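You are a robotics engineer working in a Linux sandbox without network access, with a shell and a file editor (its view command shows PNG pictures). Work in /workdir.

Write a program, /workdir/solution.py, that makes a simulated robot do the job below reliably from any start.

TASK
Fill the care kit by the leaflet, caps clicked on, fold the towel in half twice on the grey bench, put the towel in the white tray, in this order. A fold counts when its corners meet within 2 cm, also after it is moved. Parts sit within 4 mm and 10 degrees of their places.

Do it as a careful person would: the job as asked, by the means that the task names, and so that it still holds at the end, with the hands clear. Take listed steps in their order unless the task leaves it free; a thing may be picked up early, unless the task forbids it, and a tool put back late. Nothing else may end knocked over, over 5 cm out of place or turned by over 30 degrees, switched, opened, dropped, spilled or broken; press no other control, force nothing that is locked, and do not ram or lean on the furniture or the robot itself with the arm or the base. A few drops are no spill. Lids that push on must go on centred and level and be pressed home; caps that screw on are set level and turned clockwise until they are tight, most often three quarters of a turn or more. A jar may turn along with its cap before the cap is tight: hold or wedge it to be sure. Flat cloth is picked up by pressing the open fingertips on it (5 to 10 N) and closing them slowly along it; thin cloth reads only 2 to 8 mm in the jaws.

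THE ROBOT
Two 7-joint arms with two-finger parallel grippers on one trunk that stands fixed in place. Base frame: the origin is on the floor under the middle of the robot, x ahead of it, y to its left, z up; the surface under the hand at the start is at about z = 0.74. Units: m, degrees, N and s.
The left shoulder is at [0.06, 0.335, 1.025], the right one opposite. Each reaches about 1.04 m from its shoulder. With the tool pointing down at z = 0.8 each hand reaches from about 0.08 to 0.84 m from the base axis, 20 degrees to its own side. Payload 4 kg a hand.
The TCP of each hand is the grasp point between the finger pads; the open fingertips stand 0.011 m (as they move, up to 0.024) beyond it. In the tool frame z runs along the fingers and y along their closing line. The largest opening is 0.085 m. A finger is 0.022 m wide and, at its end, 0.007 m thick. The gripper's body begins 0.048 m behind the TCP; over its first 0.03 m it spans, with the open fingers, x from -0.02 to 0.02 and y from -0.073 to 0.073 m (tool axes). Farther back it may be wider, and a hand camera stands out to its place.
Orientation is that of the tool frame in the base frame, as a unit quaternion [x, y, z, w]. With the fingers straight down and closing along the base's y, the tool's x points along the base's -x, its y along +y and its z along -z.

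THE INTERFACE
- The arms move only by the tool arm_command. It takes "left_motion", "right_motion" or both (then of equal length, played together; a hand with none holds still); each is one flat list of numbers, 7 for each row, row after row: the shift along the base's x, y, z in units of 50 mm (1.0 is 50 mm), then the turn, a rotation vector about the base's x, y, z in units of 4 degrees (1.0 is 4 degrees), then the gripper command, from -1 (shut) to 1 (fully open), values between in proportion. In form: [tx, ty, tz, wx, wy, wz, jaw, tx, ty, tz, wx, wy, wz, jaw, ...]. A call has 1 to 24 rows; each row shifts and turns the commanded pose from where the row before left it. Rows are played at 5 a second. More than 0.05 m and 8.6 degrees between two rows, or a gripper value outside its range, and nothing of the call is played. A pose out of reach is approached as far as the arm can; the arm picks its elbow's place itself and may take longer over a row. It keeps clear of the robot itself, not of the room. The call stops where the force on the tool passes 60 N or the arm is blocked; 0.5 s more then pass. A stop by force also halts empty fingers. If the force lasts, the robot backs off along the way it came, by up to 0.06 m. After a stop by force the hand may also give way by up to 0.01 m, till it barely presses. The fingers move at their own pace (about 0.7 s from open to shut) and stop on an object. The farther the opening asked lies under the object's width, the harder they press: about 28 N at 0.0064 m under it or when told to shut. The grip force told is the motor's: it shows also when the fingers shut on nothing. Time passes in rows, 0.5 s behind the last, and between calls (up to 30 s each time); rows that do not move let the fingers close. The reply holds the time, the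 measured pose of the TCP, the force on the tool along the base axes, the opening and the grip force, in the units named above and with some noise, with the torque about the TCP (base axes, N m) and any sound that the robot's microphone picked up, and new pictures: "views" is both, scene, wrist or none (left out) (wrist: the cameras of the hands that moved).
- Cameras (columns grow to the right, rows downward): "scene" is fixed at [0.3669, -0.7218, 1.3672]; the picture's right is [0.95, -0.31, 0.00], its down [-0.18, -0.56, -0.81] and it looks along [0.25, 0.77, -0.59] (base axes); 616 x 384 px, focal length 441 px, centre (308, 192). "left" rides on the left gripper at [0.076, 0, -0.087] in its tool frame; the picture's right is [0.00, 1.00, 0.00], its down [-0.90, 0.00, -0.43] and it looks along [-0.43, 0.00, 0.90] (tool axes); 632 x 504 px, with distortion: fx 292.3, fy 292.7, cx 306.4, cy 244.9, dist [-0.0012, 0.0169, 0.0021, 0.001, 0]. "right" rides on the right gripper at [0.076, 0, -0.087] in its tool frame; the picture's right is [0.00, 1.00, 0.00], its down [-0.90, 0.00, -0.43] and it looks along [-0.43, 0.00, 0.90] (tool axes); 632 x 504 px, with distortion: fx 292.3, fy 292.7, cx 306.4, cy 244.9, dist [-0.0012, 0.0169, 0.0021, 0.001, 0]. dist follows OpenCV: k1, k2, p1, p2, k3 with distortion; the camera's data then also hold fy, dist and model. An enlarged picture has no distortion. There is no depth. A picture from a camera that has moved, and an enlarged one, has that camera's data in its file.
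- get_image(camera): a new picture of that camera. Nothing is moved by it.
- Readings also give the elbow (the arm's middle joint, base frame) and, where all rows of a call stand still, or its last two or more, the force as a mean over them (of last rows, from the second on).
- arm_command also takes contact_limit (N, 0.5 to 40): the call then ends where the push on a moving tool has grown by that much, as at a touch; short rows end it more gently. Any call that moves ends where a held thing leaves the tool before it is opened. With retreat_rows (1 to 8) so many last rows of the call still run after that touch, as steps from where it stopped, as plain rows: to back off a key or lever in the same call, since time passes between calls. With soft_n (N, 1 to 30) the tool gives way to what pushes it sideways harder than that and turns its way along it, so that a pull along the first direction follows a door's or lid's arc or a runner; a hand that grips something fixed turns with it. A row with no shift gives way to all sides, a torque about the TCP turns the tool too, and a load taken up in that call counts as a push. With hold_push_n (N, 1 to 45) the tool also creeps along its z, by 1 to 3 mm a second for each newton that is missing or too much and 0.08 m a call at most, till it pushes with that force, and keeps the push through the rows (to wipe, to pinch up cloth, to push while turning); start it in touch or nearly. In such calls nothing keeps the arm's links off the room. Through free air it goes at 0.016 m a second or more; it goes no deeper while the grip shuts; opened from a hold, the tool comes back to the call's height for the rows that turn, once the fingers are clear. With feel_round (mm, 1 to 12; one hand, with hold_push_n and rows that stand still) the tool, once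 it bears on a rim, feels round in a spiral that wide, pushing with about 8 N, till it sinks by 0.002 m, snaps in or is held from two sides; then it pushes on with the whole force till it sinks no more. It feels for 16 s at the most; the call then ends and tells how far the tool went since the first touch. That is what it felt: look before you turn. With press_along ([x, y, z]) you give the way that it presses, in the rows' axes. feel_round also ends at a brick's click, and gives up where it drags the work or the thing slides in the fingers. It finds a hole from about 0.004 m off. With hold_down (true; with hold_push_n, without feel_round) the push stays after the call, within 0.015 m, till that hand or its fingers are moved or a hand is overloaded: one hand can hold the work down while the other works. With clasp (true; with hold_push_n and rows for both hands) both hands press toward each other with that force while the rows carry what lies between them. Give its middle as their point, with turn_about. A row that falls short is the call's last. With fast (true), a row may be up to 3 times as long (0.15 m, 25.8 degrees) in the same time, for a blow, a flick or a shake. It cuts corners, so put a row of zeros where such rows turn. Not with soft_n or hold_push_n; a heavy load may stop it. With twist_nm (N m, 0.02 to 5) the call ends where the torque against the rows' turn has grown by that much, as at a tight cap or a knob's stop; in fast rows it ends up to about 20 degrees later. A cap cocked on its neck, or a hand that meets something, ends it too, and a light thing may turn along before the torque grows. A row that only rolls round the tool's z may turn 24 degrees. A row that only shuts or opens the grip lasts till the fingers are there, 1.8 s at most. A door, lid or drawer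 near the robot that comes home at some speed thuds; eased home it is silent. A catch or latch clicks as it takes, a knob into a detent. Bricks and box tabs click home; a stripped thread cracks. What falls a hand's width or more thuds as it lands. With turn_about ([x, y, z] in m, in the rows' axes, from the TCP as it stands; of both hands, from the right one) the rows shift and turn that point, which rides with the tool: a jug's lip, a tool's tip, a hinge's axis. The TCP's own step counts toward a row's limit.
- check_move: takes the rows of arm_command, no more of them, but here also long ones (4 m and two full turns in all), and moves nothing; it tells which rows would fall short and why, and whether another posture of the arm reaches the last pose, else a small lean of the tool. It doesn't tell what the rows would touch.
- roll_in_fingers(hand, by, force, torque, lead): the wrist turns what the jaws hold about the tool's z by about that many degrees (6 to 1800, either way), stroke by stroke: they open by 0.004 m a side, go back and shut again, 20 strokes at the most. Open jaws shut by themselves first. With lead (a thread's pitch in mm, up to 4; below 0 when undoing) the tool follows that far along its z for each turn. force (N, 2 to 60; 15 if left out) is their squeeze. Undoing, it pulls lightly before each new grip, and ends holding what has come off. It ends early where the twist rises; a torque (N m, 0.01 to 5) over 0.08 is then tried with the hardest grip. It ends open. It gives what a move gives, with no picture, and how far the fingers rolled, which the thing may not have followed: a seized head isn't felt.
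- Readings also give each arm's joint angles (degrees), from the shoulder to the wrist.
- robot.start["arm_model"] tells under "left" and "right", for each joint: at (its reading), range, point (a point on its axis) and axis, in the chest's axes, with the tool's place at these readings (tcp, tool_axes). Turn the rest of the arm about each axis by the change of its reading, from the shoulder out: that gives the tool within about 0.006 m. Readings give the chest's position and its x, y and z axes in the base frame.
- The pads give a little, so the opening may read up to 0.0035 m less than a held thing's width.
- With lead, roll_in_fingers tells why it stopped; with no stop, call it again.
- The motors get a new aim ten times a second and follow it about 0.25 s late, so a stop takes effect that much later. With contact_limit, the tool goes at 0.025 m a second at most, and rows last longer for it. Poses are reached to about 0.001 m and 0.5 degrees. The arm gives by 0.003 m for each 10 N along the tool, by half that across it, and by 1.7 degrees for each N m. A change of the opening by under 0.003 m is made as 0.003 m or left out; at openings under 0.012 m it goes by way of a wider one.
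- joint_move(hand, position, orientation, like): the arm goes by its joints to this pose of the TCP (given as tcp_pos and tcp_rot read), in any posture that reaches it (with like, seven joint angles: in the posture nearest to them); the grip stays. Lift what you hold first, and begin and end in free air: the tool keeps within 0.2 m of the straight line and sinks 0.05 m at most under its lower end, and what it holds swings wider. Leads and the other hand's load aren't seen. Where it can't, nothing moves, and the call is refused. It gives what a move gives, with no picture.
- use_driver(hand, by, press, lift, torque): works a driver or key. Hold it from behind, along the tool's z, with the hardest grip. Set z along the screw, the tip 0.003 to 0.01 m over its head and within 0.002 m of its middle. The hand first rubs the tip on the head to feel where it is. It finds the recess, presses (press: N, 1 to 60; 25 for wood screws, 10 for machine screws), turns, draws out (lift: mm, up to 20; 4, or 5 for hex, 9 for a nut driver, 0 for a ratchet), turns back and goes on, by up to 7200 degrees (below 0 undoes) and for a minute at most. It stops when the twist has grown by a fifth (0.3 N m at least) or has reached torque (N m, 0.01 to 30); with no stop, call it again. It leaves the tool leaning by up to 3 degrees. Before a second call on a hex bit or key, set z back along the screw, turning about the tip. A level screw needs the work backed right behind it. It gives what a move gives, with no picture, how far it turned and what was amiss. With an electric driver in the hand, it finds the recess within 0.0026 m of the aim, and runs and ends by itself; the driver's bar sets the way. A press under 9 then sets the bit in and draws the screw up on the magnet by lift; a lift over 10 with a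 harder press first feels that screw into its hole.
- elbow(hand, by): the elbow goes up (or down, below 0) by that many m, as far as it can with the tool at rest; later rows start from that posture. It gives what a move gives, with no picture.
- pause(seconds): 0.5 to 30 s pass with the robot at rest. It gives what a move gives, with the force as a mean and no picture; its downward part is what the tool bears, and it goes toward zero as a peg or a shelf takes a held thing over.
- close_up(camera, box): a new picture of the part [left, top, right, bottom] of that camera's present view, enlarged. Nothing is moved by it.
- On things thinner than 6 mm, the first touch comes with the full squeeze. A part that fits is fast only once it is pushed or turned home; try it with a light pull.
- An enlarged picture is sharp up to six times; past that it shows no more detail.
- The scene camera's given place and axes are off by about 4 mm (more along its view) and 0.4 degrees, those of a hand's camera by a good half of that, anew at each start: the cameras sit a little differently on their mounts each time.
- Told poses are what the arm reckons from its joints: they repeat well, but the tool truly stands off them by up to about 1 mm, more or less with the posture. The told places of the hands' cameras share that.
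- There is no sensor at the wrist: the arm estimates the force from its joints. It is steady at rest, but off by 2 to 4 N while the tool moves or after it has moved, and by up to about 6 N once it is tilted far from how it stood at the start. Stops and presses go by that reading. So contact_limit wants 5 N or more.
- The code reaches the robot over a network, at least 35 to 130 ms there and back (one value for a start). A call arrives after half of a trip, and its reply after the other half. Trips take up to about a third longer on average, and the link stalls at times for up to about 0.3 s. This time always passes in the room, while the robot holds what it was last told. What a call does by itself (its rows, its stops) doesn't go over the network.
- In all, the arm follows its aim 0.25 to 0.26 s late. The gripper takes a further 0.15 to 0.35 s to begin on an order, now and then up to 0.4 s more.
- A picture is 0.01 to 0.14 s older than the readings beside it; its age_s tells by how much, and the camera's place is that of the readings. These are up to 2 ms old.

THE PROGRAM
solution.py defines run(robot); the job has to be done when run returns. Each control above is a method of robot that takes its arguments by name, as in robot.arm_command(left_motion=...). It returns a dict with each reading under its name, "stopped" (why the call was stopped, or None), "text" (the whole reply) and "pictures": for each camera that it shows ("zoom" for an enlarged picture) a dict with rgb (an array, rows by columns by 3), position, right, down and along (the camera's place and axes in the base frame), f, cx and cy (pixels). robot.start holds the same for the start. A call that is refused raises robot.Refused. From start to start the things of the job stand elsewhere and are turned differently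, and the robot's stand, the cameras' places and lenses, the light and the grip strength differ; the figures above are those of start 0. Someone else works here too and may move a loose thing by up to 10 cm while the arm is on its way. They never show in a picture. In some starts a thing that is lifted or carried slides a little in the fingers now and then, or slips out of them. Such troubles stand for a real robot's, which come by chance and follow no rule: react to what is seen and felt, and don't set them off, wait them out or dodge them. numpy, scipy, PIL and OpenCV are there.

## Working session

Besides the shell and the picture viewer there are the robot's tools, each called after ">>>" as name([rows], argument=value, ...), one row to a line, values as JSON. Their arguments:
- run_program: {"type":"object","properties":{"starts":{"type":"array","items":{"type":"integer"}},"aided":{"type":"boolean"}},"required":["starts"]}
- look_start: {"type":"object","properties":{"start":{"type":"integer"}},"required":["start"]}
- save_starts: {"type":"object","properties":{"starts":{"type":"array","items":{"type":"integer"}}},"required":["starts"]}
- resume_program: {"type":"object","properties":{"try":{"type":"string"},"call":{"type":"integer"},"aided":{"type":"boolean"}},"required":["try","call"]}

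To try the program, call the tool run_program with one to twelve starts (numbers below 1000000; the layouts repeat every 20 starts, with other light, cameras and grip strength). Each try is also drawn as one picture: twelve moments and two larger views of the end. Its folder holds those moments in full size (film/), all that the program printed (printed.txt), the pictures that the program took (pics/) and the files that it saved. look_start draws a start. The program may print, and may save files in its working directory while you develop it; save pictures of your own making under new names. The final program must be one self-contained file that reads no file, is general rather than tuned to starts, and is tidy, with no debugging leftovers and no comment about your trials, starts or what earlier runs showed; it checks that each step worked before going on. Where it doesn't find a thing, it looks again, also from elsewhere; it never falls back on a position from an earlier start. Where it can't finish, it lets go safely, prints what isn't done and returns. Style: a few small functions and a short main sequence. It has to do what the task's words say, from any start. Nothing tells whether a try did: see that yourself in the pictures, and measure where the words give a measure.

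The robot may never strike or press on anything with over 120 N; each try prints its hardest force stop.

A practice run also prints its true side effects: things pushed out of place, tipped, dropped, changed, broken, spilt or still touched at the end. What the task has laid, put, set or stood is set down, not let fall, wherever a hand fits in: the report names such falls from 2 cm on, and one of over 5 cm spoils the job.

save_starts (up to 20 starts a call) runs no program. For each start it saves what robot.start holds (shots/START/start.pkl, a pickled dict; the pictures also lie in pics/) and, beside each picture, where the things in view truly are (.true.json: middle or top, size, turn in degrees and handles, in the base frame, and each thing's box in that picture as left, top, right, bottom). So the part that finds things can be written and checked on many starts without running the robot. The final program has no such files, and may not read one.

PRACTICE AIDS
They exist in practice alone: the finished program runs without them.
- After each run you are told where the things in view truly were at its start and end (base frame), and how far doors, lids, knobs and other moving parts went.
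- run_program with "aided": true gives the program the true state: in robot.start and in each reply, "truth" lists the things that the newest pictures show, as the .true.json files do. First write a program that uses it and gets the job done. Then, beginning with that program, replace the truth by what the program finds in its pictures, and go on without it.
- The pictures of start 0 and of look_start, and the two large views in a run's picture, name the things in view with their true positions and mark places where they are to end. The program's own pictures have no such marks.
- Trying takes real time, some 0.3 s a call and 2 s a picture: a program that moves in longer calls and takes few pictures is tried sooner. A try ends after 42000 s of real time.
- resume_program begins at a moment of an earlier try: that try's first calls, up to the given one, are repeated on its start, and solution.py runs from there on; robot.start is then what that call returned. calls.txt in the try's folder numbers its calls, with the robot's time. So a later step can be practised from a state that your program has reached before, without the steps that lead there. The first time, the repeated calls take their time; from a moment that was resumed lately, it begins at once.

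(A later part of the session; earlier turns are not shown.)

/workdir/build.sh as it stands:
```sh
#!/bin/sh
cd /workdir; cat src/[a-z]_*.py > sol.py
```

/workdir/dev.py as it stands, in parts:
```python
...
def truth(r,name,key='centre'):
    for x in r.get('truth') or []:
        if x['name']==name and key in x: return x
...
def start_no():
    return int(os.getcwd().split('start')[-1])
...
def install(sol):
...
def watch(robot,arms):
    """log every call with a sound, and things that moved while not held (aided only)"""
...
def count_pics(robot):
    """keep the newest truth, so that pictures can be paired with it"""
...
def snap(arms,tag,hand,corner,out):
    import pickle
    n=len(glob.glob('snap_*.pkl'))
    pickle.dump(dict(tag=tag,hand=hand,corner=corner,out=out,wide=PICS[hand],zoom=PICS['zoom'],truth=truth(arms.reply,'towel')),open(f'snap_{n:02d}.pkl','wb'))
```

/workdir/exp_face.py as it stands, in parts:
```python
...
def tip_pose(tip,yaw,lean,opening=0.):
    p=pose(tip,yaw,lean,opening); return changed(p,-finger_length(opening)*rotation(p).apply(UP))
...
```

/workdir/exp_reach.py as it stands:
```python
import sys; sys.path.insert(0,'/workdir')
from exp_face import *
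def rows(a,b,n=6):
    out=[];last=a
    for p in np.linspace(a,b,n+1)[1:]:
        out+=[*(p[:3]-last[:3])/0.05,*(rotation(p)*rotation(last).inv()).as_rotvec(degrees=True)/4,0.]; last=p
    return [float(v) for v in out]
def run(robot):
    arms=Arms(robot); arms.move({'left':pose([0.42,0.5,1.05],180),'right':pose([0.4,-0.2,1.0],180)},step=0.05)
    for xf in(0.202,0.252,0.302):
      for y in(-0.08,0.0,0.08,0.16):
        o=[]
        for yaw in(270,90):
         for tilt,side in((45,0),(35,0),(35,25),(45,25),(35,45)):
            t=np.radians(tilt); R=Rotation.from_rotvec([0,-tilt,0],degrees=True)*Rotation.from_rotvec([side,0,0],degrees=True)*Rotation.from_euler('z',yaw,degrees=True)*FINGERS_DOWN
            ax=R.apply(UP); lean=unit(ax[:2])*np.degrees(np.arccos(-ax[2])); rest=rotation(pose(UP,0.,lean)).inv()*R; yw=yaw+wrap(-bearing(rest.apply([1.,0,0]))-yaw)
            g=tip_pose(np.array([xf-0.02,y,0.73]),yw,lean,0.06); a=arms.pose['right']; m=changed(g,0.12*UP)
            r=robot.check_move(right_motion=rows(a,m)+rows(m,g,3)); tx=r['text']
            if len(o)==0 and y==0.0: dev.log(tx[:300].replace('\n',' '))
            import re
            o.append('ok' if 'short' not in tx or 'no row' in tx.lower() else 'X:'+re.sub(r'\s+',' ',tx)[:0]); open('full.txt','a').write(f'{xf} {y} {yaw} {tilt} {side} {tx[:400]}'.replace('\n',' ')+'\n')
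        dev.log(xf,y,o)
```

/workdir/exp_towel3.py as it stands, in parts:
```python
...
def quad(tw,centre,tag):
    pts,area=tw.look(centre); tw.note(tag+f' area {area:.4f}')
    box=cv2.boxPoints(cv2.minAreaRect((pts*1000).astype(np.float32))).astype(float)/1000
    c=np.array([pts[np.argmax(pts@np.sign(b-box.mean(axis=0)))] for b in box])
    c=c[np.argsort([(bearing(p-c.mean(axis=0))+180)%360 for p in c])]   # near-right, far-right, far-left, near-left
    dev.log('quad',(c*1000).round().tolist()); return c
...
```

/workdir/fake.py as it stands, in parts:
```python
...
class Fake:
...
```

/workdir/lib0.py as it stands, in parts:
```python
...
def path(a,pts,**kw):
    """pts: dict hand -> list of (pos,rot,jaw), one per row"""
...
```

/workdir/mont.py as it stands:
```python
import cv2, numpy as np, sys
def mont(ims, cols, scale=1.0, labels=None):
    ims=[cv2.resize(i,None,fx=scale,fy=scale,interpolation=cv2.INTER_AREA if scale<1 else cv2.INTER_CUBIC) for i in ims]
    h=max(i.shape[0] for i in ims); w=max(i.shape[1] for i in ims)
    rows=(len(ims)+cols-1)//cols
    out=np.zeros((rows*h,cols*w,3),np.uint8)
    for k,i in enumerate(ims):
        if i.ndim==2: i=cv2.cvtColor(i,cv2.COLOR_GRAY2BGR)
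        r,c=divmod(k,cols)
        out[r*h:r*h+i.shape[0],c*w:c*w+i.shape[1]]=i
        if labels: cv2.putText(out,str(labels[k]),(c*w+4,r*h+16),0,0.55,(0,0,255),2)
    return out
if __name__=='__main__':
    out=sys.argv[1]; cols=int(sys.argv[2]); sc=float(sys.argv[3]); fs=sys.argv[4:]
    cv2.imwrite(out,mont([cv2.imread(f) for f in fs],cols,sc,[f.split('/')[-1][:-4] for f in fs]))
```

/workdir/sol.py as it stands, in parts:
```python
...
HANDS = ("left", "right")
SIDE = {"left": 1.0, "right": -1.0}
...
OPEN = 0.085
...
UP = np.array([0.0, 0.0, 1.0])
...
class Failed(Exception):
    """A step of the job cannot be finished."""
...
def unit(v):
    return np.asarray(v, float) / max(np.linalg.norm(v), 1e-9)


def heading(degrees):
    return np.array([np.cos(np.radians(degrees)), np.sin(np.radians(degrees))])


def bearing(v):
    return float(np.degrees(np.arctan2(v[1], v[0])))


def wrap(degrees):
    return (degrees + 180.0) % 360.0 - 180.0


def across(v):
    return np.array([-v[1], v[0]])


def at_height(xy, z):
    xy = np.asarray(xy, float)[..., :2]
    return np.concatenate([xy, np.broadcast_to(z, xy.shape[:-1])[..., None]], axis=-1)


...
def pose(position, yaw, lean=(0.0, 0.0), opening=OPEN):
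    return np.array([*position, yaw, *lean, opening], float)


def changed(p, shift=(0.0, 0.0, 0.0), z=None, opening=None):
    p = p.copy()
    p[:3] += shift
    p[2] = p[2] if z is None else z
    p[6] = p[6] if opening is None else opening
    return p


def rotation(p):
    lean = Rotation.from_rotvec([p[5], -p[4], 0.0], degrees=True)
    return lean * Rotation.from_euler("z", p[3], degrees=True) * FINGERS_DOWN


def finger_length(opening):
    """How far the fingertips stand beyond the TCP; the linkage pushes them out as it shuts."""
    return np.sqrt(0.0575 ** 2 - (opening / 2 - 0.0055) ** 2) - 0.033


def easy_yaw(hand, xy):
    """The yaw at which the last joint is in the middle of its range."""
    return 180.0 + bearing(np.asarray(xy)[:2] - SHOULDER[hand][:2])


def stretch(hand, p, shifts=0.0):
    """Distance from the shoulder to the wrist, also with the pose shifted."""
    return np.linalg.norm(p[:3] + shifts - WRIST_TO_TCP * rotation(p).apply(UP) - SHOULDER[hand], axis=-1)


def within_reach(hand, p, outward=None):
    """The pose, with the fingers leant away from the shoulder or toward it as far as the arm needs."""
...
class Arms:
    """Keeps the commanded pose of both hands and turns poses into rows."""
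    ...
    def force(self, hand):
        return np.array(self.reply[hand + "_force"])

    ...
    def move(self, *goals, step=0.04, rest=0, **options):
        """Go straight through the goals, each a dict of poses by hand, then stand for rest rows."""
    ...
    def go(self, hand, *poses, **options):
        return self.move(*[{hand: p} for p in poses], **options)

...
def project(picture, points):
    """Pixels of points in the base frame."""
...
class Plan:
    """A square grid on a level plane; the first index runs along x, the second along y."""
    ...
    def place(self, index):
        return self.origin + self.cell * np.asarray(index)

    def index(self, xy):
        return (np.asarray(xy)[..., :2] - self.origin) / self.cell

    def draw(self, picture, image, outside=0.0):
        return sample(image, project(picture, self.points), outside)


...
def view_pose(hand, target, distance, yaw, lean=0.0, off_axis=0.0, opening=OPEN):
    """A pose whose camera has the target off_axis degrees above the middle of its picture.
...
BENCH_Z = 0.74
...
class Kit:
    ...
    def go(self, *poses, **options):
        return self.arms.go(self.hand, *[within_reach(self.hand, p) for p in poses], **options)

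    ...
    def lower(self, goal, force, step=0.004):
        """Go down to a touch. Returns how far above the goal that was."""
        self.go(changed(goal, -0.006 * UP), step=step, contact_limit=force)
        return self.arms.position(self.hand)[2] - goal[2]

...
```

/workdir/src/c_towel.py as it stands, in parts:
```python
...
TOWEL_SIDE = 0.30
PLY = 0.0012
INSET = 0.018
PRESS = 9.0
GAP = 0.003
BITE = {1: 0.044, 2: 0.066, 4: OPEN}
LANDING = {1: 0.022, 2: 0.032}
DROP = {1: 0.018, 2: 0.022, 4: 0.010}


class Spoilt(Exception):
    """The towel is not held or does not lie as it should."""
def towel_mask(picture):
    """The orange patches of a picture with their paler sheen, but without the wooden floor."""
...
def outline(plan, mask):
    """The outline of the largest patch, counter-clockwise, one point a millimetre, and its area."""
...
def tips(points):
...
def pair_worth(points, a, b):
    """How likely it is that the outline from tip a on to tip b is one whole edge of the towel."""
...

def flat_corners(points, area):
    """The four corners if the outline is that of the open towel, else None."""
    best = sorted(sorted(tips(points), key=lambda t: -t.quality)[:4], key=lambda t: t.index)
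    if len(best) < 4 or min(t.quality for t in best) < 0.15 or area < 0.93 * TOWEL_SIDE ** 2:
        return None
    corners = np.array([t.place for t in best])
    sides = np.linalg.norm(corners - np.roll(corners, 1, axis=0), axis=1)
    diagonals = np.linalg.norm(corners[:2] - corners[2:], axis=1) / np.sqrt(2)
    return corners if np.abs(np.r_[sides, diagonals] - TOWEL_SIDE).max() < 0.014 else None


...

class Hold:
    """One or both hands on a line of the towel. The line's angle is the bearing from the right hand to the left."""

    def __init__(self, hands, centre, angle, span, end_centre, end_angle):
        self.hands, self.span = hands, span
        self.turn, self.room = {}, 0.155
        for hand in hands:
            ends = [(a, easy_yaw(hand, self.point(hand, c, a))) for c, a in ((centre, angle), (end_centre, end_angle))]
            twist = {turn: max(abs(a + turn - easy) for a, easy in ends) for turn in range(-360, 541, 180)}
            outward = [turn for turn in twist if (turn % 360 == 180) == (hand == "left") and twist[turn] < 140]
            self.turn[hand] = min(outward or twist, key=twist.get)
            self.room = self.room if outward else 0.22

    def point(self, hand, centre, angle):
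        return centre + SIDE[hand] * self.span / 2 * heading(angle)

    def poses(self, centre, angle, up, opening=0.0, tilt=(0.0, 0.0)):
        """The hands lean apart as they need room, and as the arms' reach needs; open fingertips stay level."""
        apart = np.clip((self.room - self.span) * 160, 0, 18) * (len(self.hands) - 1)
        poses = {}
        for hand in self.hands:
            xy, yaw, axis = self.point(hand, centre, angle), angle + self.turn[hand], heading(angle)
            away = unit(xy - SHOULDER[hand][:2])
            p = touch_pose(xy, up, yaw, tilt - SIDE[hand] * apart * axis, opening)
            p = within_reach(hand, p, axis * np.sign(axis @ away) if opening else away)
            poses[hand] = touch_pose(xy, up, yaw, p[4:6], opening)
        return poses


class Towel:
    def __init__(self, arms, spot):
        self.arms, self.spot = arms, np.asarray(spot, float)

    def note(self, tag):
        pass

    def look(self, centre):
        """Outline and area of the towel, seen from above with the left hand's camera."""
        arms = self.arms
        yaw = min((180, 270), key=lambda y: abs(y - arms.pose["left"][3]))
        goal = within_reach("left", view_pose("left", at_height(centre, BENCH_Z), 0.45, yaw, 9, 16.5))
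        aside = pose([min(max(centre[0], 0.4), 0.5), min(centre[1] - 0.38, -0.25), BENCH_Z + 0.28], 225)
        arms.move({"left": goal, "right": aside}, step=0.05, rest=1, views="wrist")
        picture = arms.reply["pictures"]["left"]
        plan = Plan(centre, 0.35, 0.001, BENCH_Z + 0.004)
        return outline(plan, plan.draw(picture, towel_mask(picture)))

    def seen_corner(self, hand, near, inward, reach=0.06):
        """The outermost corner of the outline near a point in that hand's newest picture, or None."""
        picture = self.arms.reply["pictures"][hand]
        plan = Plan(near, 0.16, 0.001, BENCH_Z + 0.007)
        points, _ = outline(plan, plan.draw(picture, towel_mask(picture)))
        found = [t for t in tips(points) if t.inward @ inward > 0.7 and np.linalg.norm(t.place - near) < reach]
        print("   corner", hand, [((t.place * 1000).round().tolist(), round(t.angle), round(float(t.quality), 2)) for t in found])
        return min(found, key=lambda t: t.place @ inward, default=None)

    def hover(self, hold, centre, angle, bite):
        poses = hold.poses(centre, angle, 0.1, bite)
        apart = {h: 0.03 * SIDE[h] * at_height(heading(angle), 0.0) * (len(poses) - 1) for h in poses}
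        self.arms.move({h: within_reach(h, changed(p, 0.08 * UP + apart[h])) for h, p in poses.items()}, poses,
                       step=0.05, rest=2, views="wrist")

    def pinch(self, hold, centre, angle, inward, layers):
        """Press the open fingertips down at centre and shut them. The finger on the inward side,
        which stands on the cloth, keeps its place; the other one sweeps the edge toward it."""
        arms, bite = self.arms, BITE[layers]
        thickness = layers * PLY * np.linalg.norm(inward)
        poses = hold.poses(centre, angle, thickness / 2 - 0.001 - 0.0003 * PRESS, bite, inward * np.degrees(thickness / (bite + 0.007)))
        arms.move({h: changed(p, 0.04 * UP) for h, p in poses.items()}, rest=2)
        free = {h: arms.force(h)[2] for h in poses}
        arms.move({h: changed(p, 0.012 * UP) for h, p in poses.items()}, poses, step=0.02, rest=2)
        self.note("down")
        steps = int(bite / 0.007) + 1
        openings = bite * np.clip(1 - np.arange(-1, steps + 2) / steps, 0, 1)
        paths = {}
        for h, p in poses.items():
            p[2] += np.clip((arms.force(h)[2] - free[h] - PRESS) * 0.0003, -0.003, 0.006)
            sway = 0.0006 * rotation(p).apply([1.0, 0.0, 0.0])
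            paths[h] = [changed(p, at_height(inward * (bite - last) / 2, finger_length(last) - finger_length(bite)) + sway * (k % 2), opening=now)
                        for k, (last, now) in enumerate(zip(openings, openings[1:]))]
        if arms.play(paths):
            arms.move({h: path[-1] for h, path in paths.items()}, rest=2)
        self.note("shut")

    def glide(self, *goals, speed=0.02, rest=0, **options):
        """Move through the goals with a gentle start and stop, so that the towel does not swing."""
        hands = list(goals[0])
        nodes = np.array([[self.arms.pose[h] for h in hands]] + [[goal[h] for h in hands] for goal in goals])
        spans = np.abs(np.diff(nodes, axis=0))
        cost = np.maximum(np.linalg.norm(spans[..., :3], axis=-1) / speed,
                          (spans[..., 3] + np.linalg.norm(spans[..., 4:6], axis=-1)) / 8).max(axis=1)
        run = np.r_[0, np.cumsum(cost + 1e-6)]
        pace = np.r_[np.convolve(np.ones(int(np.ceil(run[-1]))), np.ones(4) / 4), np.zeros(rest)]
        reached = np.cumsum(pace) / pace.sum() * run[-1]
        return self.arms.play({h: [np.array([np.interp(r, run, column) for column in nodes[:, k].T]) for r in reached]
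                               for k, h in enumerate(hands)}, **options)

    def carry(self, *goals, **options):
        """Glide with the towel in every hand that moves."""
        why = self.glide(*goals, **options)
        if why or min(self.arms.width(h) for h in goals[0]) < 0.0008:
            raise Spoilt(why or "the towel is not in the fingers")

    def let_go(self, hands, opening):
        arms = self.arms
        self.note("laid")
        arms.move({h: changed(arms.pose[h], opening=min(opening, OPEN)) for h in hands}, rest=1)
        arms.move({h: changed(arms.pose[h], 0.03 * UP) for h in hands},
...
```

```bash
cd /workdir && cat > exp_reach2.py <<'E'
import sys; sys.path.insert(0,'/workdir')
from exp_reach import *
def run(robot):
    arms=Arms(robot); arms.move({'left':pose([0.42,0.55,1.05],180),'right':pose([0.36,-0.1,0.98],180)},step=0.05)
    def chk(tag,**k):
        tx=robot.check_move(**k)['text'].replace('\n',' '); open('full.txt','a').write(f'{tag} {tx[:400]}\n')
        return 'ok' if 'short' not in tx or 'no row' in tx.lower() else 'X'
    for xf in(0.202,0.252,0.302,0.402):
      for y in(-0.05,0.03,0.08,0.13,0.18,0.23):
        o=[]
        for lean in((0,45),(-10,45),(-20,42),(0,35),(-10,35)):
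            g=tip_pose(np.array([xf-0.027,y-0.02,0.72]),180,lean,0.06); m=changed(g,0.12*UP)
            o.append(chk((xf,y,lean),right_motion=rows(arms.pose['right'],m)+rows(m,g,3))+f'{stretch("right",g):.2f}')
        dev.log(xf,y,o)
    arms.move({'left':pose([0.36,0.25,1.06],270),'right':pose([0.36,-0.05,1.06],90)},step=0.05)
    for xf,yl in((0.202,0.256),(0.202,0.306),(0.252,0.456),(0.252,0.306)):
        hold=Hold(HANDS,np.array([0.4,yl-0.19]),90,0.27,np.array([0.4,yl-0.19]),90)
        A=hold.poses(np.array([xf-0.045,yl-0.19]),90,0.30); B=hold.poses(np.array([xf-0.045,yl-0.19]),90,0.19)
        dev.log(xf,yl,chk((xf,yl),**{h+'_motion':rows(arms.pose[h],A[h])+rows(A[h],B[h],3) for h in HANDS}),{h:B[h].round(2).tolist() for h in HANDS})
    hold=Hold(HANDS,np.array([0.4,0.066]),90,0.27,np.array([0.4,0.066]),90)
    arms.move(hold.poses(np.array([0.157,0.066]),90,0.30),hold.poses(np.array([0.157,0.066]),90,0.19),views='scene')
    arms.move({'left':pose([0.42,0.55,1.05],180),'right':pose([0.36,-0.1,0.98],180)},step=0.05)
    g=tip_pose(np.array([0.175,0.15,0.72]),180,(-10,45),0.06); arms.go('right',changed(g,0.12*UP),g,views='scene'); dev.log(arms.reply['text'][:900])
E
cp exp_reach2.py solution.py
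```

```text
(no output)
```

>>> run_program(starts=[7])

```text
start 7: the program ran to its end; ended at 32 s after 129 calls; force stops 0; side effects: none; picture: runs/039_start7/film.png
truly, at the start (base frame, m): white tray middle [0.628, -0.425, 0.751], turned 75.0 degrees; lens mist bottle middle [0.639, -0.366, 0.781], turned 75.0 degrees; black dust blower middle [0.613, -0.477, 0.79], turned 75.0 degrees; anti-fog dropper middle [0.669, -0.497, 0.774], turned 75.0 degrees; seal grease pot middle [0.684, -0.439, 0.761], turned 75.0 degrees; purple lens brush middle [0.699, -0.381, 0.773], turned 75.0 degrees; yellow swab tube middle [0.626, -0.417, 0.775], turned 75.0 degrees; blue mist cap middle [0.722, -0.517, 0.756], turned 75.0 degrees; green dropper cap middle [0.756, -0.388, 0.754], turned 75.0 degrees; orange grease lid middle [0.734, -0.472, 0.749], turned 75.0 degrees; purple brush cap middle [0.746, -0.426, 0.757], turned 75.0 degrees; towel middle [0.546, 0.017, 0.77], its own corners [[0.637, -0.041, 0.745], [0.622, 0.064, 0.741], [0.468, 0.04, 0.742], [0.494, -0.046, 0.741]], 28% lying open; grey bench top [0.798, -0.386, 0.74], turned 90.0 degrees; white tray top [0.681, -0.439, 0.744], turned 75.0 degrees
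truly, at the end (base frame, m): white tray middle [0.628, -0.425, 0.751], turned 75.0 degrees; lens mist bottle middle [0.639, -0.366, 0.781], turned 75.0 degrees; black dust blower middle [0.613, -0.477, 0.79], turned 75.0 degrees; anti-fog dropper middle [0.669, -0.497, 0.774], turned 75.0 degrees; seal grease pot middle [0.684, -0.439, 0.761], turned 75.0 degrees; purple lens brush middle [0.699, -0.381, 0.773], turned 75.0 degrees; yellow swab tube middle [0.626, -0.417, 0.775], turned 75.0 degrees; blue mist cap middle [0.722, -0.517, 0.756], turned 75.0 degrees; orange grease lid middle [0.734, -0.472, 0.749], turned 75.0 degrees; towel middle [0.546, 0.017, 0.77], its own corners [[0.637, -0.041, 0.745], [0.622, 0.064, 0.741], [0.468, 0.04, 0.742], [0.494, -0.046, 0.741]], 28% lying open; white tray top [0.681, -0.439, 0.744], turned 75.0 degrees
```

```bash
cd /workdir && cat runs/039_start7/log.txt | cut -c1-260; grep -v "no row" runs/039_start7/full.txt | cut -c1-260 | awk 'NR%12==1' | head -8; python3 mont.py viz/a.png 2 1 $(ls runs/039_start7/pics/*scene*.png | tail -2)
```

```text
0.202 -0.05 ['X0.14', 'X0.19', 'X0.24', 'X0.14', 'X0.19']
0.202 0.03 ['X0.18', 'X0.22', 'X0.27', 'X0.20', 'X0.23']
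0.202 0.08 ['X0.21', 'X0.25', 'X0.29', 'X0.24', 'X0.27']
0.202 0.13 ['X0.25', 'X0.28', 'X0.33', 'X0.28', 'X0.31']
0.202 0.18 ['X0.30', 'X0.32', 'X0.36', 'X0.33', 'X0.35']
0.202 0.23 ['X0.34', 'X0.36', 'X0.40', 'X0.38', 'X0.40']
0.252 -0.05 ['X0.18', 'X0.23', 'ok0.28', 'X0.19', 'X0.24']
0.252 0.03 ['X0.21', 'ok0.26', 'ok0.31', 'X0.23', 'ok0.27']
0.252 0.08 ['X0.24', 'ok0.28', 'ok0.33', 'ok0.27', 'ok0.30']
0.252 0.13 ['ok0.28', 'ok0.31', 'ok0.36', 'ok0.31', 'ok0.34']
0.252 0.18 ['ok0.32', 'ok0.35', 'ok0.39', 'ok0.35', 'ok0.38']
0.252 0.23 ['ok0.36', 'ok0.39', 'ok0.43', 'ok0.39', 'ok0.42']
0.302 -0.05 ['X0.23', 'ok0.28', 'ok0.33', 'X0.23', 'ok0.28']
0.302 0.03 ['ok0.25', 'ok0.30', 'ok0.35', 'ok0.27', 'ok0.31']
0.302 0.08 ['ok0.28', 'ok0.32', 'ok0.37', 'ok0.30', 'ok0.34']
0.302 0.13 ['ok0.31', 'ok0.35', 'ok0.40', 'ok0.34', 'ok0.37']
0.302 0.18 ['ok0.35', 'ok0.38', 'ok0.43', 'ok0.38', 'ok0.41']
0.302 0.23 ['ok0.39', 'ok0.42', 'ok0.46', 'ok0.42', 'ok0.45']
0.402 -0.05 ['ok0.32', 'ok0.38', 'ok0.43', 'ok0.33', 'ok0.38']
0.402 0.03 ['ok0.34', 'ok0.39', 'ok0.44', 'ok0.35', 'ok0.40']
0.402 0.08 ['ok0.36', 'ok0.41', 'ok0.46', 'ok0.38', 'ok0.42']
0.402 0.13 ['ok0.39', 'ok0.43', 'ok0.48', 'ok0.41', 'ok0.45']
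0.402 0.18 ['ok0.42', 'ok0.46', 'ok0.51', 'ok0.44', 'ok0.48']
0.402 0.23 ['ok0.45', 'ok0.49', 'ok0.54', 'ok0.48', 'ok0.51']
0.202 0.256 ok {'left': [0.16, 0.2, 0.95, 270.0, 0.0, 0.0, 0.0], 'right': [0.16, -0.07, 0.95, 90.0, 0.0, 0.0, 0.0]}
0.202 0.306 X {'left': [0.16, 0.25, 0.95, 270.0, 0.0, 0.0, 0.0], 'right': [0.16, -0.02, 0.95, 90.0, 0.0, 0.0, 0.0]}
0.252 0.456 ok {'left': [0.21, 0.4, 0.95, 270.0, 0.0, 0.0, 0.0], 'right': [0.21, 0.13, 0.95, 270.0, 0.0, 0.0, 0.0]}
0.252 0.306 ok {'left': [0.21, 0.25, 0.95, 270.0, 0.0, 0.0, 0.0], 'right': [0.21, -0.02, 0.95, 90.0, 0.0, 0.0, 0.0]}
!! fell short {'right': [0.178, 0.137, 0.733, 180.0, -10.0, 45.0, 0.06]}
t: 31.9
left_tcp_pos: [0.4194, 0.5472, 1.0497]
left_tcp_rot: [1.0, -0.001, -0.002, 0.001]
left_force: [-1.2, -1.3, 1.4]
left_torque: [0.21, -0.04, 0.02]
left_gripper_width: 0.0853
left_grip_force: 0.1
left_joint angles: [120.4, -17.6, 145.4, 88.2, 10.2, 77.5, 24.2]
left_elbow: [0.1369, 0.4277, 1.4271]
right_tcp_pos: [0.1788, 0.1366, 0.7801]
right_tcp_rot: [0.919, 0.001, -0.087, -0.383]
right_force: [-1.2, 0.1, -1.2]
right_torque: [0.08, 0.17, 0.03]
right_gripper_width: 0.0605
right_grip_force: 0.0
right_joint angles: [13.1, 76.4, -66.1, 133.0, -31.8, -37.7, 0.3]
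right_elbow: [0.4591, -0.247, 1.129]
right hand out of reach, approached as far as the arm can: row 11 (row 11: the arm would meet the robot's body; short by 0.009 m and 0.0 degrees)
right joints allow a turn about the tool's z of: [220.0, -310.0]
chest position: [-0.0, -0.0, 1.0248]
chest axes: [[1.0, 0.0, 0.0], [0.0, 1.0, 0.0],
(0.202, -0.05, (0, 45)) right hand would fall short: row 5, 6, 7, 8, 9 (row 5: joint 4 at its end (1 is at the shoulder); short by 0.038 m and 7.0 degrees; no clear posture reaches the last pose from here)
(0.202, 0.08, (-20, 42)) right hand would fall short: row 8, 9 (row 8: the arm would meet the robot's body; short by 0.009 m and 0.0 degrees; no clear posture reaches the last pose from here; it does with the tool turned by [-11.0, -9.0, -4.0] degrees about th
(0.202, 0.18, (-10, 35)) right hand would fall short: row 8, 9 (row 8: the arm would meet the robot's body; short by 0.004 m and 0.0 degrees; no clear posture reaches the last pose from here)
(0.252, 0.03, (-10, 45)) every row is in reach
(0.252, 0.13, (0, 35)) every row is in reach
(0.302, -0.05, (0, 45)) right hand would fall short: row 6, 7, 9 (row 6: joint 4 at its end (1 is at the shoulder); short by 0.015 m and 4.0 degrees; no clear posture reaches the last pose from here; it does with the tool turned by [15.0, 0.0, 0.0] degrees abo
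(0.302, 0.08, (-20, 42)) every row is in reach
(0.302, 0.18, (-10, 35)) every row is in reach
```

View /workdir/viz/a.png

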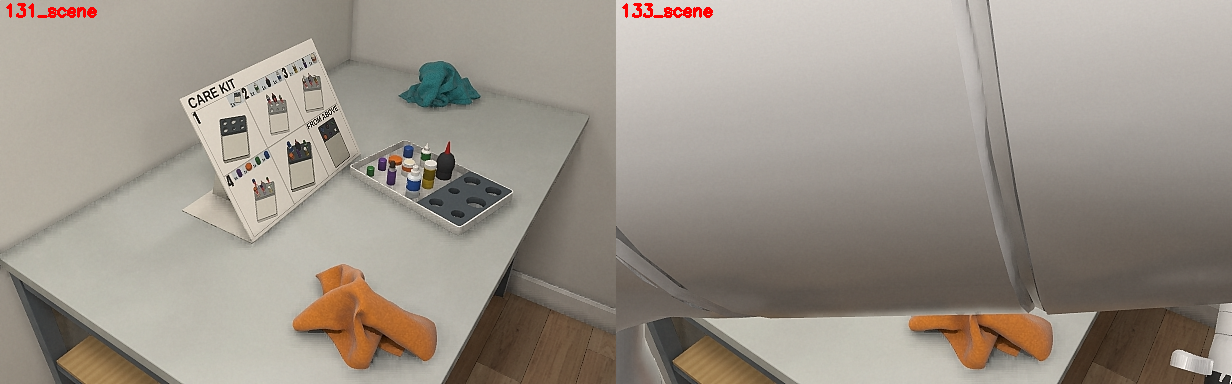

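```bash
cd /workdir && tail -4 runs/039_start7/full.txt | cut -c1-420
cp src/c_towel.py old_c_towel3.py
python3 - <<'E'
import pickle,json,numpy as np,sol,dev
for s in range(20):
    T=[t for c in('scene','left','right') for t in json.load(open(f'shots/{s}/pics/000_{c}.true.json'))['things']]
    tr=[t for t in T if t['name']=='white tray' and 'top' in t][0]; bx,by=dev.BENCH[s]
    print(s,round(bx-.396,3),round(by+.6425,3),tr['top'][:2],tr['yaw'],'Ldist',round(np.linalg.norm(np.subtract(tr['top'][:2],[.06,.335])),2),'Rdist',round(np.linalg.norm(np.subtract(tr['top'][:2],[.06,-.335])),2))
E
```

```text
(0.202, 0.256) every row is in reach
(0.202, 0.306) left hand would fall short: row 7, 8, 9 (row 7: the arm would meet the robot's body; short by 0.035 m and 0.0 degrees; another posture of the arm reaches the last pose)
(0.252, 0.456) every row is in reach
(0.252, 0.306) every row is in reach
0 0.352 0.406 [0.585, -0.168] 165.0 Ldist 0.73 Rdist 0.55
1 0.252 0.356 [0.536, -0.427] 1.0 Ldist 0.9 Rdist 0.48
2 0.302 0.306 [0.562, -0.271] 172.0 Ldist 0.79 Rdist 0.51
3 0.352 0.256 [0.519, -0.471] -14.0 Ldist 0.93 Rdist 0.48
4 0.302 0.356 [0.451, -0.384] -21.0 Ldist 0.82 Rdist 0.39
5 0.202 0.306 [0.473, -0.411] 83.0 Ldist 0.85 Rdist 0.42
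6 0.352 0.456 [0.552, -0.271] -14.0 Ldist 0.78 Rdist 0.5
7 0.402 0.256 [0.681, -0.439] 75.0 Ldist 0.99 Rdist 0.63
8 0.202 0.306 [0.336, -0.482] -10.0 Ldist 0.86 Rdist 0.31
9 0.352 0.406 [0.53, -0.128] -176.0 Ldist 0.66 Rdist 0.51
10 0.202 0.256 [0.376, -0.531] 17.0 Ldist 0.92 Rdist 0.37
11 0.202 0.256 [0.431, -0.329] 165.0 Ldist 0.76 Rdist 0.37
12 0.202 0.306 [0.365, -0.342] -99.0 Ldist 0.74 Rdist 0.31
13 0.302 0.306 [0.448, -0.4] -90.0 Ldist 0.83 Rdist 0.39
14 0.302 0.356 [0.517, -0.233] 178.0 Ldist 0.73 Rdist 0.47
15 0.252 0.306 [0.507, -0.286] -175.0 Ldist 0.77 Rdist 0.45
16 0.352 0.306 [0.509, -0.239] -148.0 Ldist 0.73 Rdist 0.46
17 0.352 0.406 [0.579, -0.37] 31.0 Ldist 0.88 Rdist 0.52
18 0.252 0.456 [0.523, -0.307] -8.0 Ldist 0.79 Rdist 0.46
19 0.252 0.356 [0.468, -0.417] -21.0 Ldist 0.86 Rdist 0.42
```

```bash
cd /workdir && python3 - <<'E'
s=open('src/c_towel.py').read()
head=s[:s.index('def flat_corners')]
head=head.replace('''BITE = {1: 0.044, 2: 0.066, 4: OPEN}
LANDING = {1: 0.022, 2: 0.032}
DROP = {1: 0.018, 2: 0.022, 4: 0.010}
''','''BITE = 0.044
FLAP = 0.014
OVERHANG = 0.030
X, Y = np.eye(2)
''')
body='''def quad(points):
    """The outline's outermost points toward its four corners: near left, near right, far left, far right."""
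    turn = cv2.minAreaRect((points * 1000).astype(np.float32))[2]
    ahead = heading((turn + 45) % 90 - 45)
    return np.array([points[np.argmax(points @ (x * ahead + y * across(ahead)))] for x in (-1, 1) for y in (1, -1)])


def touch_pose(xy, up, yaw, lean, opening):
    """The pose with the lowest edge of the fingertips up above the bench at xy."""
    p = pose(at_height(xy, BENCH_Z + up), yaw, lean, opening)
    return changed(p, 0.008 * np.sin(np.radians(np.linalg.norm(lean))) * UP - finger_length(opening) * rotation(p).apply(UP))


def tip_pose(tip, yaw, lean, opening=0.0):
    """The pose that has the point between the fingertips at tip."""
    p = pose(tip, yaw, lean, opening)
    return changed(p, -finger_length(opening) * rotation(p).apply(UP))


'''+s[s.index('class Hold'):s.index('class Towel')]+'''class Towel:
    def __init__(self, arms, front, left):
        self.arms, self.front, self.left = arms, front, left
        self.spot = np.array([np.clip(0.36, front + 0.035, front + 0.075) + TOWEL_SIDE / 2, left - 0.185])

    def note(self, tag):
        pass

    def look(self, centre):
        """Outline and area of the towel, seen from above with the left hand's camera."""
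        arms = self.arms
        yaw = min((180, 270), key=lambda y: abs(y - arms.pose["left"][3]))
        goal = within_reach("left", view_pose("left", at_height(centre, BENCH_Z), 0.45, yaw, 9, 16.5))
        aside = pose([min(max(centre[0], 0.4), 0.5), min(centre[1] - 0.38, -0.25), BENCH_Z + 0.28], 225)
        arms.move({"left": goal, "right": aside}, step=0.05, rest=1, views="wrist")
        picture = arms.reply["pictures"]["left"]
        plan = Plan(centre, 0.35, 0.001, BENCH_Z + 0.004)
        return outline(plan, plan.draw(picture, towel_mask(picture)))

    def outline_near(self, hand, place):
        """The outline round a place in that hand's newest picture."""
        picture = self.arms.reply["pictures"][hand]
        plan = Plan(place, 0.16, 0.001, BENCH_Z + 0.006)
        return outline(plan, plan.draw(picture, towel_mask(picture)))[0]

    def tip_near(self, hand, place, inward, reach):
        """The outermost tip near a place in that hand's newest picture, or None."""
        found = [t for t in tips(self.outline_near(hand, place)) if t.inward @ inward > 0.7 and np.linalg.norm(t.place - place) < reach]
        print("   corner", hand, [((t.place * 1000).round().tolist(), round(t.angle), round(float(t.quality), 2)) for t in found])
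        return min(found, key=lambda t: t.place @ inward, default=None)

    def flap_near(self, hand, place, angle):
        """Where the far edge stands at that hand's corner, and where the side edge runs."""
        axes = np.array([heading(angle - 90), SIDE[hand] * heading(angle)])
        points = self.outline_near(hand, place)
        local = np.zeros((0, 2)) if points is None else (points - place) @ axes.T
        local = local[(np.abs(local) < 0.04).all(axis=1)]
        if len(local) < 20:
            raise Spoilt("a corner is not where it was")
        side = np.percentile(local[local[:, 0] > local[:, 0].max() - 0.025, 1], 90)
        return place + np.array([local[np.abs(local[:, 1] - side + INSET) < 0.006, 0].max(initial=-0.01), side]) @ axes

    def hover(self, hold, centre, angle, bite):
        poses = hold.poses(centre, angle, 0.1, bite)
        apart = {h: 0.03 * SIDE[h] * at_height(heading(angle), 0.0) * (len(poses) - 1) for h in poses}
        self.arms.move({h: within_reach(h, changed(p, 0.08 * UP + apart[h])) for h, p in poses.items()}, poses,
                       step=0.05, rest=2, views="wrist")

    def pinch(self, hold, centre, angle, inward, bite=BITE, layers=1):
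        """Press the open fingertips down at centre and shut them. The finger on the inward side,
        which stands on the cloth, keeps its place; the other one sweeps the edge toward it."""
        arms = self.arms
        thickness = layers * PLY * np.linalg.norm(inward)
        poses = hold.poses(centre, angle, thickness / 2 - 0.001 - 0.0003 * PRESS, bite, inward * np.degrees(thickness / (bite + 0.007)))
        arms.move({h: changed(p, 0.04 * UP) for h, p in poses.items()}, rest=2)
        free = {h: arms.force(h)[2] for h in poses}
        arms.move({h: changed(p, 0.012 * UP) for h, p in poses.items()}, poses, step=0.02, rest=2)
        self.note("down")
        steps = int(bite / 0.007) + 1
        openings = bite * np.clip(1 - np.arange(-1, steps + 2) / steps, 0, 1)
        paths = {}
        for h, p in poses.items():
            p[2] += np.clip((arms.force(h)[2] - free[h] - PRESS) * 0.0003, -0.003, 0.006)
            sway = 0.0006 * rotation(p).apply([1.0, 0.0, 0.0])
            paths[h] = [changed(p, at_height(inward * (bite - last) / 2, finger_length(last) - finger_length(bite)) + sway * (k % 2), opening=now)
                        for k, (last, now) in enumerate(zip(openings, openings[1:]))]
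        if arms.play(paths):
            arms.move({h: path[-1] for h, path in paths.items()}, rest=2)
        self.note("shut")

'''+s[s.index('    def glide'):s.index('    def carry')]+'''    def gripping(self, hands=HANDS):
        return min(self.arms.width(h) for h in hands) > 0.0008

    def carry(self, *goals, **options):
        """Glide with the towel in every hand that moves."""
        why = self.glide(*goals, **options)
        if why or not self.gripping(goals[0]):
            raise Spoilt(why or "the towel is not in the fingers")

    def let_go(self, hands, opening):
        arms = self.arms
        self.note("laid")
        arms.move({h: changed(arms.pose[h], opening=opening) for h in hands}, rest=1)
        arms.move({h: changed(arms.pose[h], 0.03 * UP) for h in hands},
                  {h: within_reach(h, changed(arms.pose[h], 0.09 * UP)) for h in hands}, step=0.025, rest=1, views="wrist")
        self.note("open")

    def put_down(self):
        """Lay whatever the hands still hold down on the bench, and go up."""
        arms = self.arms
        held = [h for h in HANDS if arms.pose[h][6] == 0.0]
        if held:
            arms.move({h: within_reach(h, changed(arms.pose[h], z=BENCH_Z + 0.06)) for h in held}, step=0.02)
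            self.let_go(held, 0.06)

    def lay_out(self, a, b, deep):
        """Lift the towel by two tips, pull it taut between them, and draw it onto the bench over the front edge.
        The outline runs from a to b with the towel on its left; deep pinches take the top layer only."""
        arms = self.arms
        along = unit(b.place - a.place)
        ends = dict(zip(HANDS, (b, a) if along[1] > 0 else (a, b)))

        def line():
            left, right = [t.place + 1.414 * INSET * t.inward for t in ends.values()]
            angle = bearing(left - right)
            inward = across(heading(angle)) * np.sign(along[1])
            return (left + right) / 2 + inward * (BITE / 2 - GAP - INSET + 0.022 * deep), angle, np.linalg.norm(left - right), inward

        centre, angle, span, inward = line()
        hold = Hold(HANDS, centre, angle, span, self.spot, 90)
        self.hover(hold, centre, angle, BITE)
        ends = {h: self.tip_near(h, t.place, t.inward, 0.015) or t for h, t in ends.items()}
        centre, angle, hold.span, inward = line()
        self.pinch(hold, centre, angle, inward * (not deep))

        def over(x, up):
            return hold.poses(np.array([x, self.spot[1]]), 90, up, tilt=X * np.clip((x - 0.26) * 200, -20, 0))

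        hold.span -= 0.006
        self.glide({h: changed(p, 0.05 * UP) for h, p in arms.pose.items()}, over(self.front + 0.08, 0.30), speed=0.04)
        self.note("lifted")
        way = [over(self.front + 0.08, 0.30)]
        if self.gripping():
            hold.span += 0.1
            arms.move(over(self.front + 0.08, 0.30), step=0.005, contact_limit=5)
            left, right = [p[:3] + finger_length(0.0) * rotation(p).apply(UP) for p in arms.pose.values()]
            hold.span = np.linalg.norm(left - right) - 0.005
            print("span", round(hold.span, 3))
        if self.gripping():
            way = [over(self.front + x, up) for x, up in ((0.06, 0.30), (-0.04, 0.28), (-0.04, 0.19), (0.12, 0.09))]
        end = self.spot[0] + TOWEL_SIDE / 2 - BITE
        self.glide(*way, over(end - 0.04, 0.04), over(end, 0.004), rest=1)
        self.let_go(HANDS, 0.06)

    def best_pair(self, points):
        """The two tips that most likely are the ends of one edge, and that the hands can take side by side."""
        found = [t for t in tips(points) if t.place[0] > self.front - 0.005 and t.place[1] < self.left + 0.005]
        print([((t.place * 1000).round().tolist(), round(t.angle), round(float(t.quality), 2)) for t in found if t.quality > 0.01])

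        def worth(pair):
            facing = -unit(pair[1].place - pair[0].place)[1]
            return pair_worth(points, *pair) * (abs(facing) > 0.35) * (0.6 + 0.4 * abs(facing)) * (1 + 0.4 * facing)

        pairs = [(a, b) for a in found for b in found if a is not b and worth((a, b)) > 0]
        if not pairs:
            raise Failed("the towel shows no edge to take")
        return max(pairs, key=worth)

    def lies_open(self, points, area):
        corners = quad(points)
        sides = np.linalg.norm(corners[[0, 2, 0, 1]] - corners[[1, 3, 2, 3]], axis=1)
        sharp = [max((t.quality for t in tips(points) if np.linalg.norm(t.place - c) < 0.012), default=0.0) for c in corners]
        print("open?", round(area, 4), (sides * 1000).round().tolist(), np.round(sharp, 2).tolist())
        return area > 0.079 and sides.min() > 0.268 and sides.max() < 0.315 and min(sharp[:2]) > 0.25

    def spread(self, centre):
        """Lay the towel out till it lies open, with its far corners standing up. Returns its corners."""
        areas = []
        for _ in range(8):
            points, area = self.look(self.spot if areas else centre)
            self.note(f"look area {area:.4f}")
            if areas and self.lies_open(points, area):
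                return quad(points)
            areas.append(area)
            self.lay_out(*self.best_pair(points), deep=len(areas) % 2 == 0 and area < 0.055)
        raise Failed("the towel could not be spread out")

    def first_fold(self, corners):
        """Take the standing far corners by their faces and lay them onto the near ones."""
        arms = self.arms
        near, far = dict(zip(HANDS, corners[:2])), dict(zip(HANDS, corners[2:]))

        def line(ends):
            return (ends["left"] + ends["right"]) / 2, bearing(ends["left"] - ends["right"]), np.linalg.norm(ends["left"] - ends["right"]) - 2 * INSET

        start, angle, span = line(far)
        hold = Hold(HANDS, start, angle, span, *line(near)[:2])
        self.hover(hold, start, angle, 0.05)
        far = {h: self.flap_near(h, far[h], angle) for h in HANDS}
        print("flaps", (np.array(list(far.values())) * 1000).round().tolist())
        start, angle, span = line(far)
        start, hold.span = start - 0.005 * heading(angle - 90), span
        shut = hold.poses(start, angle, 0.003)
        arms.move(*[{h: changed(p, up * UP, opening=0.05) for h, p in shut.items()} for up in (0.03, 0.0)], step=0.025)
        arms.move(shut, rest=2)
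        self.note("flaps")
        if not self.gripping():
            raise Spoilt("a corner was missed")
        for turns in (range(15, 121, 15), (140, 160, 180)):
            goal, turned, width = line(near)
            goal, hold.span = goal + FLAP * heading(turned - 90), np.clip(width, span - 0.015, span)
            shares = [((1 - heading(turn)[0]) / 2, heading(turn)[1]) for turn in turns]
            self.carry(*[hold.poses(start + share * (goal - start), angle + share * (turned - angle),
                                    max(0.47 * np.linalg.norm(goal - start) * rise, 0.008)) for share, rise in shares], rest=1, views="wrist")
            self.note("arc")
            for h in HANDS:
                tip = self.tip_near(h, near[h], unit(X - SIDE[h] * Y), 0.03)
                near[h] = near[h] if tip is None else tip.place
        self.let_go(HANDS, 0.04)
        return near

    def slide(self, hand, source, target, yaw, turn, layers):
        """Push the folded towel along the bench with the open fingertips."""
        arms = self.arms
        start, end = [within_reach(hand, touch_pose(xy, layers * PLY - 0.002, y, (0.0, 0.0), OPEN)) for xy, y in ((source, yaw), (target, yaw + turn))]
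        arms.go(hand, changed(start, 0.1 * UP), changed(start, 0.035 * UP), step=0.05, rest=2)
        free = arms.force(hand)[2]
        arms.go(hand, changed(start, 0.012 * UP), start, step=0.02, rest=2)
        rise = np.clip((arms.force(hand)[2] - free - 6.0) * 0.0003, -0.003, 0.006) * UP
        self.glide({hand: changed(start, rise)}, {hand: changed(end, rise)}, speed=0.015)
        self.note("slid")
        arms.go(hand, changed(end, 0.02 * UP), changed(end, 0.08 * UP), step=0.03)

    def take_overhang(self, x):
        """Grip what hangs over the bench's left edge by its faces. Returns where the fingertips are."""
        edge, lean, opening = np.array([x, self.left]), -45 * Y, 0.062
        lower = np.array([0.0, 1.0, -1.0]) * opening / 2 * np.sqrt(0.5)

        def under(out, up):
            return tip_pose(at_height(edge + out * Y, BENCH_Z + up) - lower, 180, lean, opening)

        self.arms.go("left", under(0.08, 0.12), under(0.08, 0.05), under(0.06, -0.03), under(0.03, -0.03), step=0.04)
        self.arms.go("left", under(0.008, -0.03), under(0.007, 0.004), step=0.01)
        self.arms.go("left", tip_pose(at_height(edge - 0.002 * Y, BENCH_Z + 0.02), 180, lean), rest=4)
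        self.note("gripped")
        return edge

    def second_fold(self, inset=0.045, tilt=35, landing=0.024, up=0.018):
        """Push the left end over the bench's edge, grip it there and lay it onto the right end."""
        arms = self.arms
        corners = quad(self.look(self.spot - 0.075 * X)[0])
        self.note("FOLD1")
        turn = bearing(corners[0] - corners[1]) - 90
        source = corners[0] + 0.072 * heading(turn) - 0.055 * heading(turn + 90)
        target = np.array([source[0], self.left + OVERHANG - 0.055])
        self.slide("left", source, target, 270 + turn, -turn, 2)
        corners = quad(self.look(target - 0.08 * Y)[0])
        self.note("overhang")
        print("quad", (corners * 1000).round().tolist())
        start = self.take_overhang(corners[0][0] + inset)
        turned = bearing(corners[3] - corners[1])
        goal = corners[1] + inset * heading(turned) + landing * heading(turned + 90)
        self.carry(*[{"left": tip_pose(at_height(start + (goal - start) * (1 - heading(turn)[0]) / 2,
                                                 BENCH_Z + max(0.45 * np.linalg.norm(goal - start) * heading(turn)[1], up)),
                                       180 + turned * turn / 180, np.interp(turn, [45, 135], [-45, tilt]) * heading(90 + turned * turn / 180))}
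                     for turn in range(15, 181, 15)], rest=1, views="wrist")
        self.note("over")
        p = changed(arms.pose["left"], opening=0.018)
        back = changed(p, -0.04 * rotation(p).apply(UP))
        arms.go("left", p)
        arms.go("left", back, changed(back, 0.06 * UP), step=0.015, rest=1, views="wrist")
        self.note("off")
        return corners[1]
'''
open('src/c_towel.py','w').write(head+body)
E
./build.sh
cat > exp_towel4.py <<'E'
import sys; sys.path.insert(0,'/workdir')
import sol, dev, json
from sol import *
dev.install(sol)
def inspect(tw,hand,corner,out,tag):
    arms=tw.arms
    yaw=bearing(-out); e=easy_yaw(hand,corner); yaw=e+wrap(yaw-e)
    if abs(yaw-e)>140: yaw=e+np.sign(yaw-e)*140
    p=within_reach(hand,view_pose(hand,at_height(corner-out*0.015,BENCH_Z+0.005),0.2,yaw,0,14))
    arms.go(hand,p,step=0.05,rest=1,views='wrist'); shot(tw,hand,corner,out,tag)
def shot(tw,hand,corner,out,tag):
    arms=tw.arms; pic=dev.PICS[hand]
    u,v=project(pic,at_height(corner-out*0.015,BENCH_Z+0.005)); arms.picture(hand,[max(u-100,0),max(v-80,0),min(u+100,632),min(v+80,504)]); dev.snap(arms,tag,hand,corner,out)
def run(robot):
    arms=Arms(robot); s=dev.start_no(); dev.watch(robot,arms); dev.count_pics(robot)
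    bx,by=dev.BENCH[s%20]
    tw=Towel(arms,bx-0.396,by+0.6425); centre=dev.truth(robot.start,'towel')['centre'][:2]
    tw.look([0.5,0.12])
    for cycle in range(2):
      try:
        dev.log('CYCLE',cycle)
        corners=tw.spread(centre); centre=tw.spot
        near=tw.first_fold(corners)
        for h in HANDS: shot(tw,h,near[h],unit([-1,SIDE[h]]),'f1')
        k=(s//2+cycle)%3
        P=tw.second_fold(*[(0.045,35),(0.045,52),(0.03,45)][k]); dev.log('F2 variant',k)
        c=quad(tw.look(P+[0.07,0.07])[0]); tw.note('FOLD2'); dev.log('quad',(c*1000).round().tolist()); P=c[1]; centre=P+[0.07,0.07]
        out=unit(P-c[2]); arms.go('left',pose([0.42,0.55,1.05],180),step=0.05)
        inspect(tw,'right',P,out,'f2')
        k=(s+cycle)%3; dev.log('carry variant',k)
        if k==0: ang=bearing(out); G=P-out*0.028; inward=np.zeros(2); bite=OPEN
        else:
            e=unit(c[3]-P) if k==1 else unit(c[0]-P); inward=across(e)*np.sign(across(e)@-out); ang=bearing(e); bite=0.07; G=P+e*0.022+inward*(bite/2-0.006)
        hold=Hold(['right'],G,ang,0.,G,ang)
        tw.hover(hold,G,ang,bite); tw.pinch(hold,G,ang,inward,bite,4); G=arms.pose['right'][:2].copy()
        tw.carry(hold.poses(G-out*0.01,ang,0.05),hold.poses(G-out*0.12,ang,0.22),speed=0.025); tw.note('carried')
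        tw.carry(hold.poses(G-out*0.15,ang,0.19),hold.poses(G-out*0.04,ang,0.05),hold.poses(G,ang,0.008))
        tw.let_go(['right'],0.06)
        shot(tw,'right',P,out,'end')
        tw.look(centre); tw.note('END')
      except Spoilt as e: dev.log('SPOILT',e); tw.put_down()
      except Failed as e: dev.log('FAILED',e); return
      except robot.Refused as e: dev.log('REFUSED',e); return
E
cp exp_towel4.py solution.py
cat > /tmp/smoke.py <<'E'
import sys; sys.path.insert(0,'/workdir'); import os
import numpy as np, fake, sol, dev, exp_towel4 as ex
from sol import *
for n in (10,7,18,6):
    os.makedirs(f'/tmp/fake_start{n}',exist_ok=True); os.chdir(f'/tmp/fake_start{n}')
    f=fake.Fake(n); dev.LOG=open('/dev/null','w')
    def mask_look(self,centre,real=Towel.look):
        real(self,centre); st=self.__dict__.setdefault('k',0); self.k+=1
        w,h=(0.295,0.295) if st<3 else (0.15,0.3) if st<5 else (0.15,0.15)
        plan=Plan(centre,0.35,0.001,0.74); d=np.abs(plan.points[...,:2]-centre); self.m=(plan,((d[...,0]<w/2)&(d[...,1]<h/2)).astype(float))
        return outline(*self.m)
    if n==10: Towel.look=mask_look; Towel.outline_near=lambda self,h,p: outline(*self.m)[0]; ex.shot=lambda *a:None
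    play=Arms.play; worst=[]
    def p(self,paths,**o):
        for h,v in paths.items():
            for q in v:
                L=stretch(h,q)
                if L<0.255 or L>0.722: worst.append((h,q.round(2).tolist(),round(L,3)))
        return play(self,paths,**o)
    Arms.play=p
    sp=Towel.spread; cnt=[0]
    def spread(self,c):
        cnt[0]+=1
        if cnt[0]>1: raise Failed('end')
        return sp(self,c)
    Towel.spread=spread
    ex.run(f); Arms.play=play; Towel.spread=sp
    print(n,f.n,round(f.r['t']),len(worst),worst[::max(len(worst)//5,1)])
E
python3 /tmp/smoke.py
```

```text
(no output)
```

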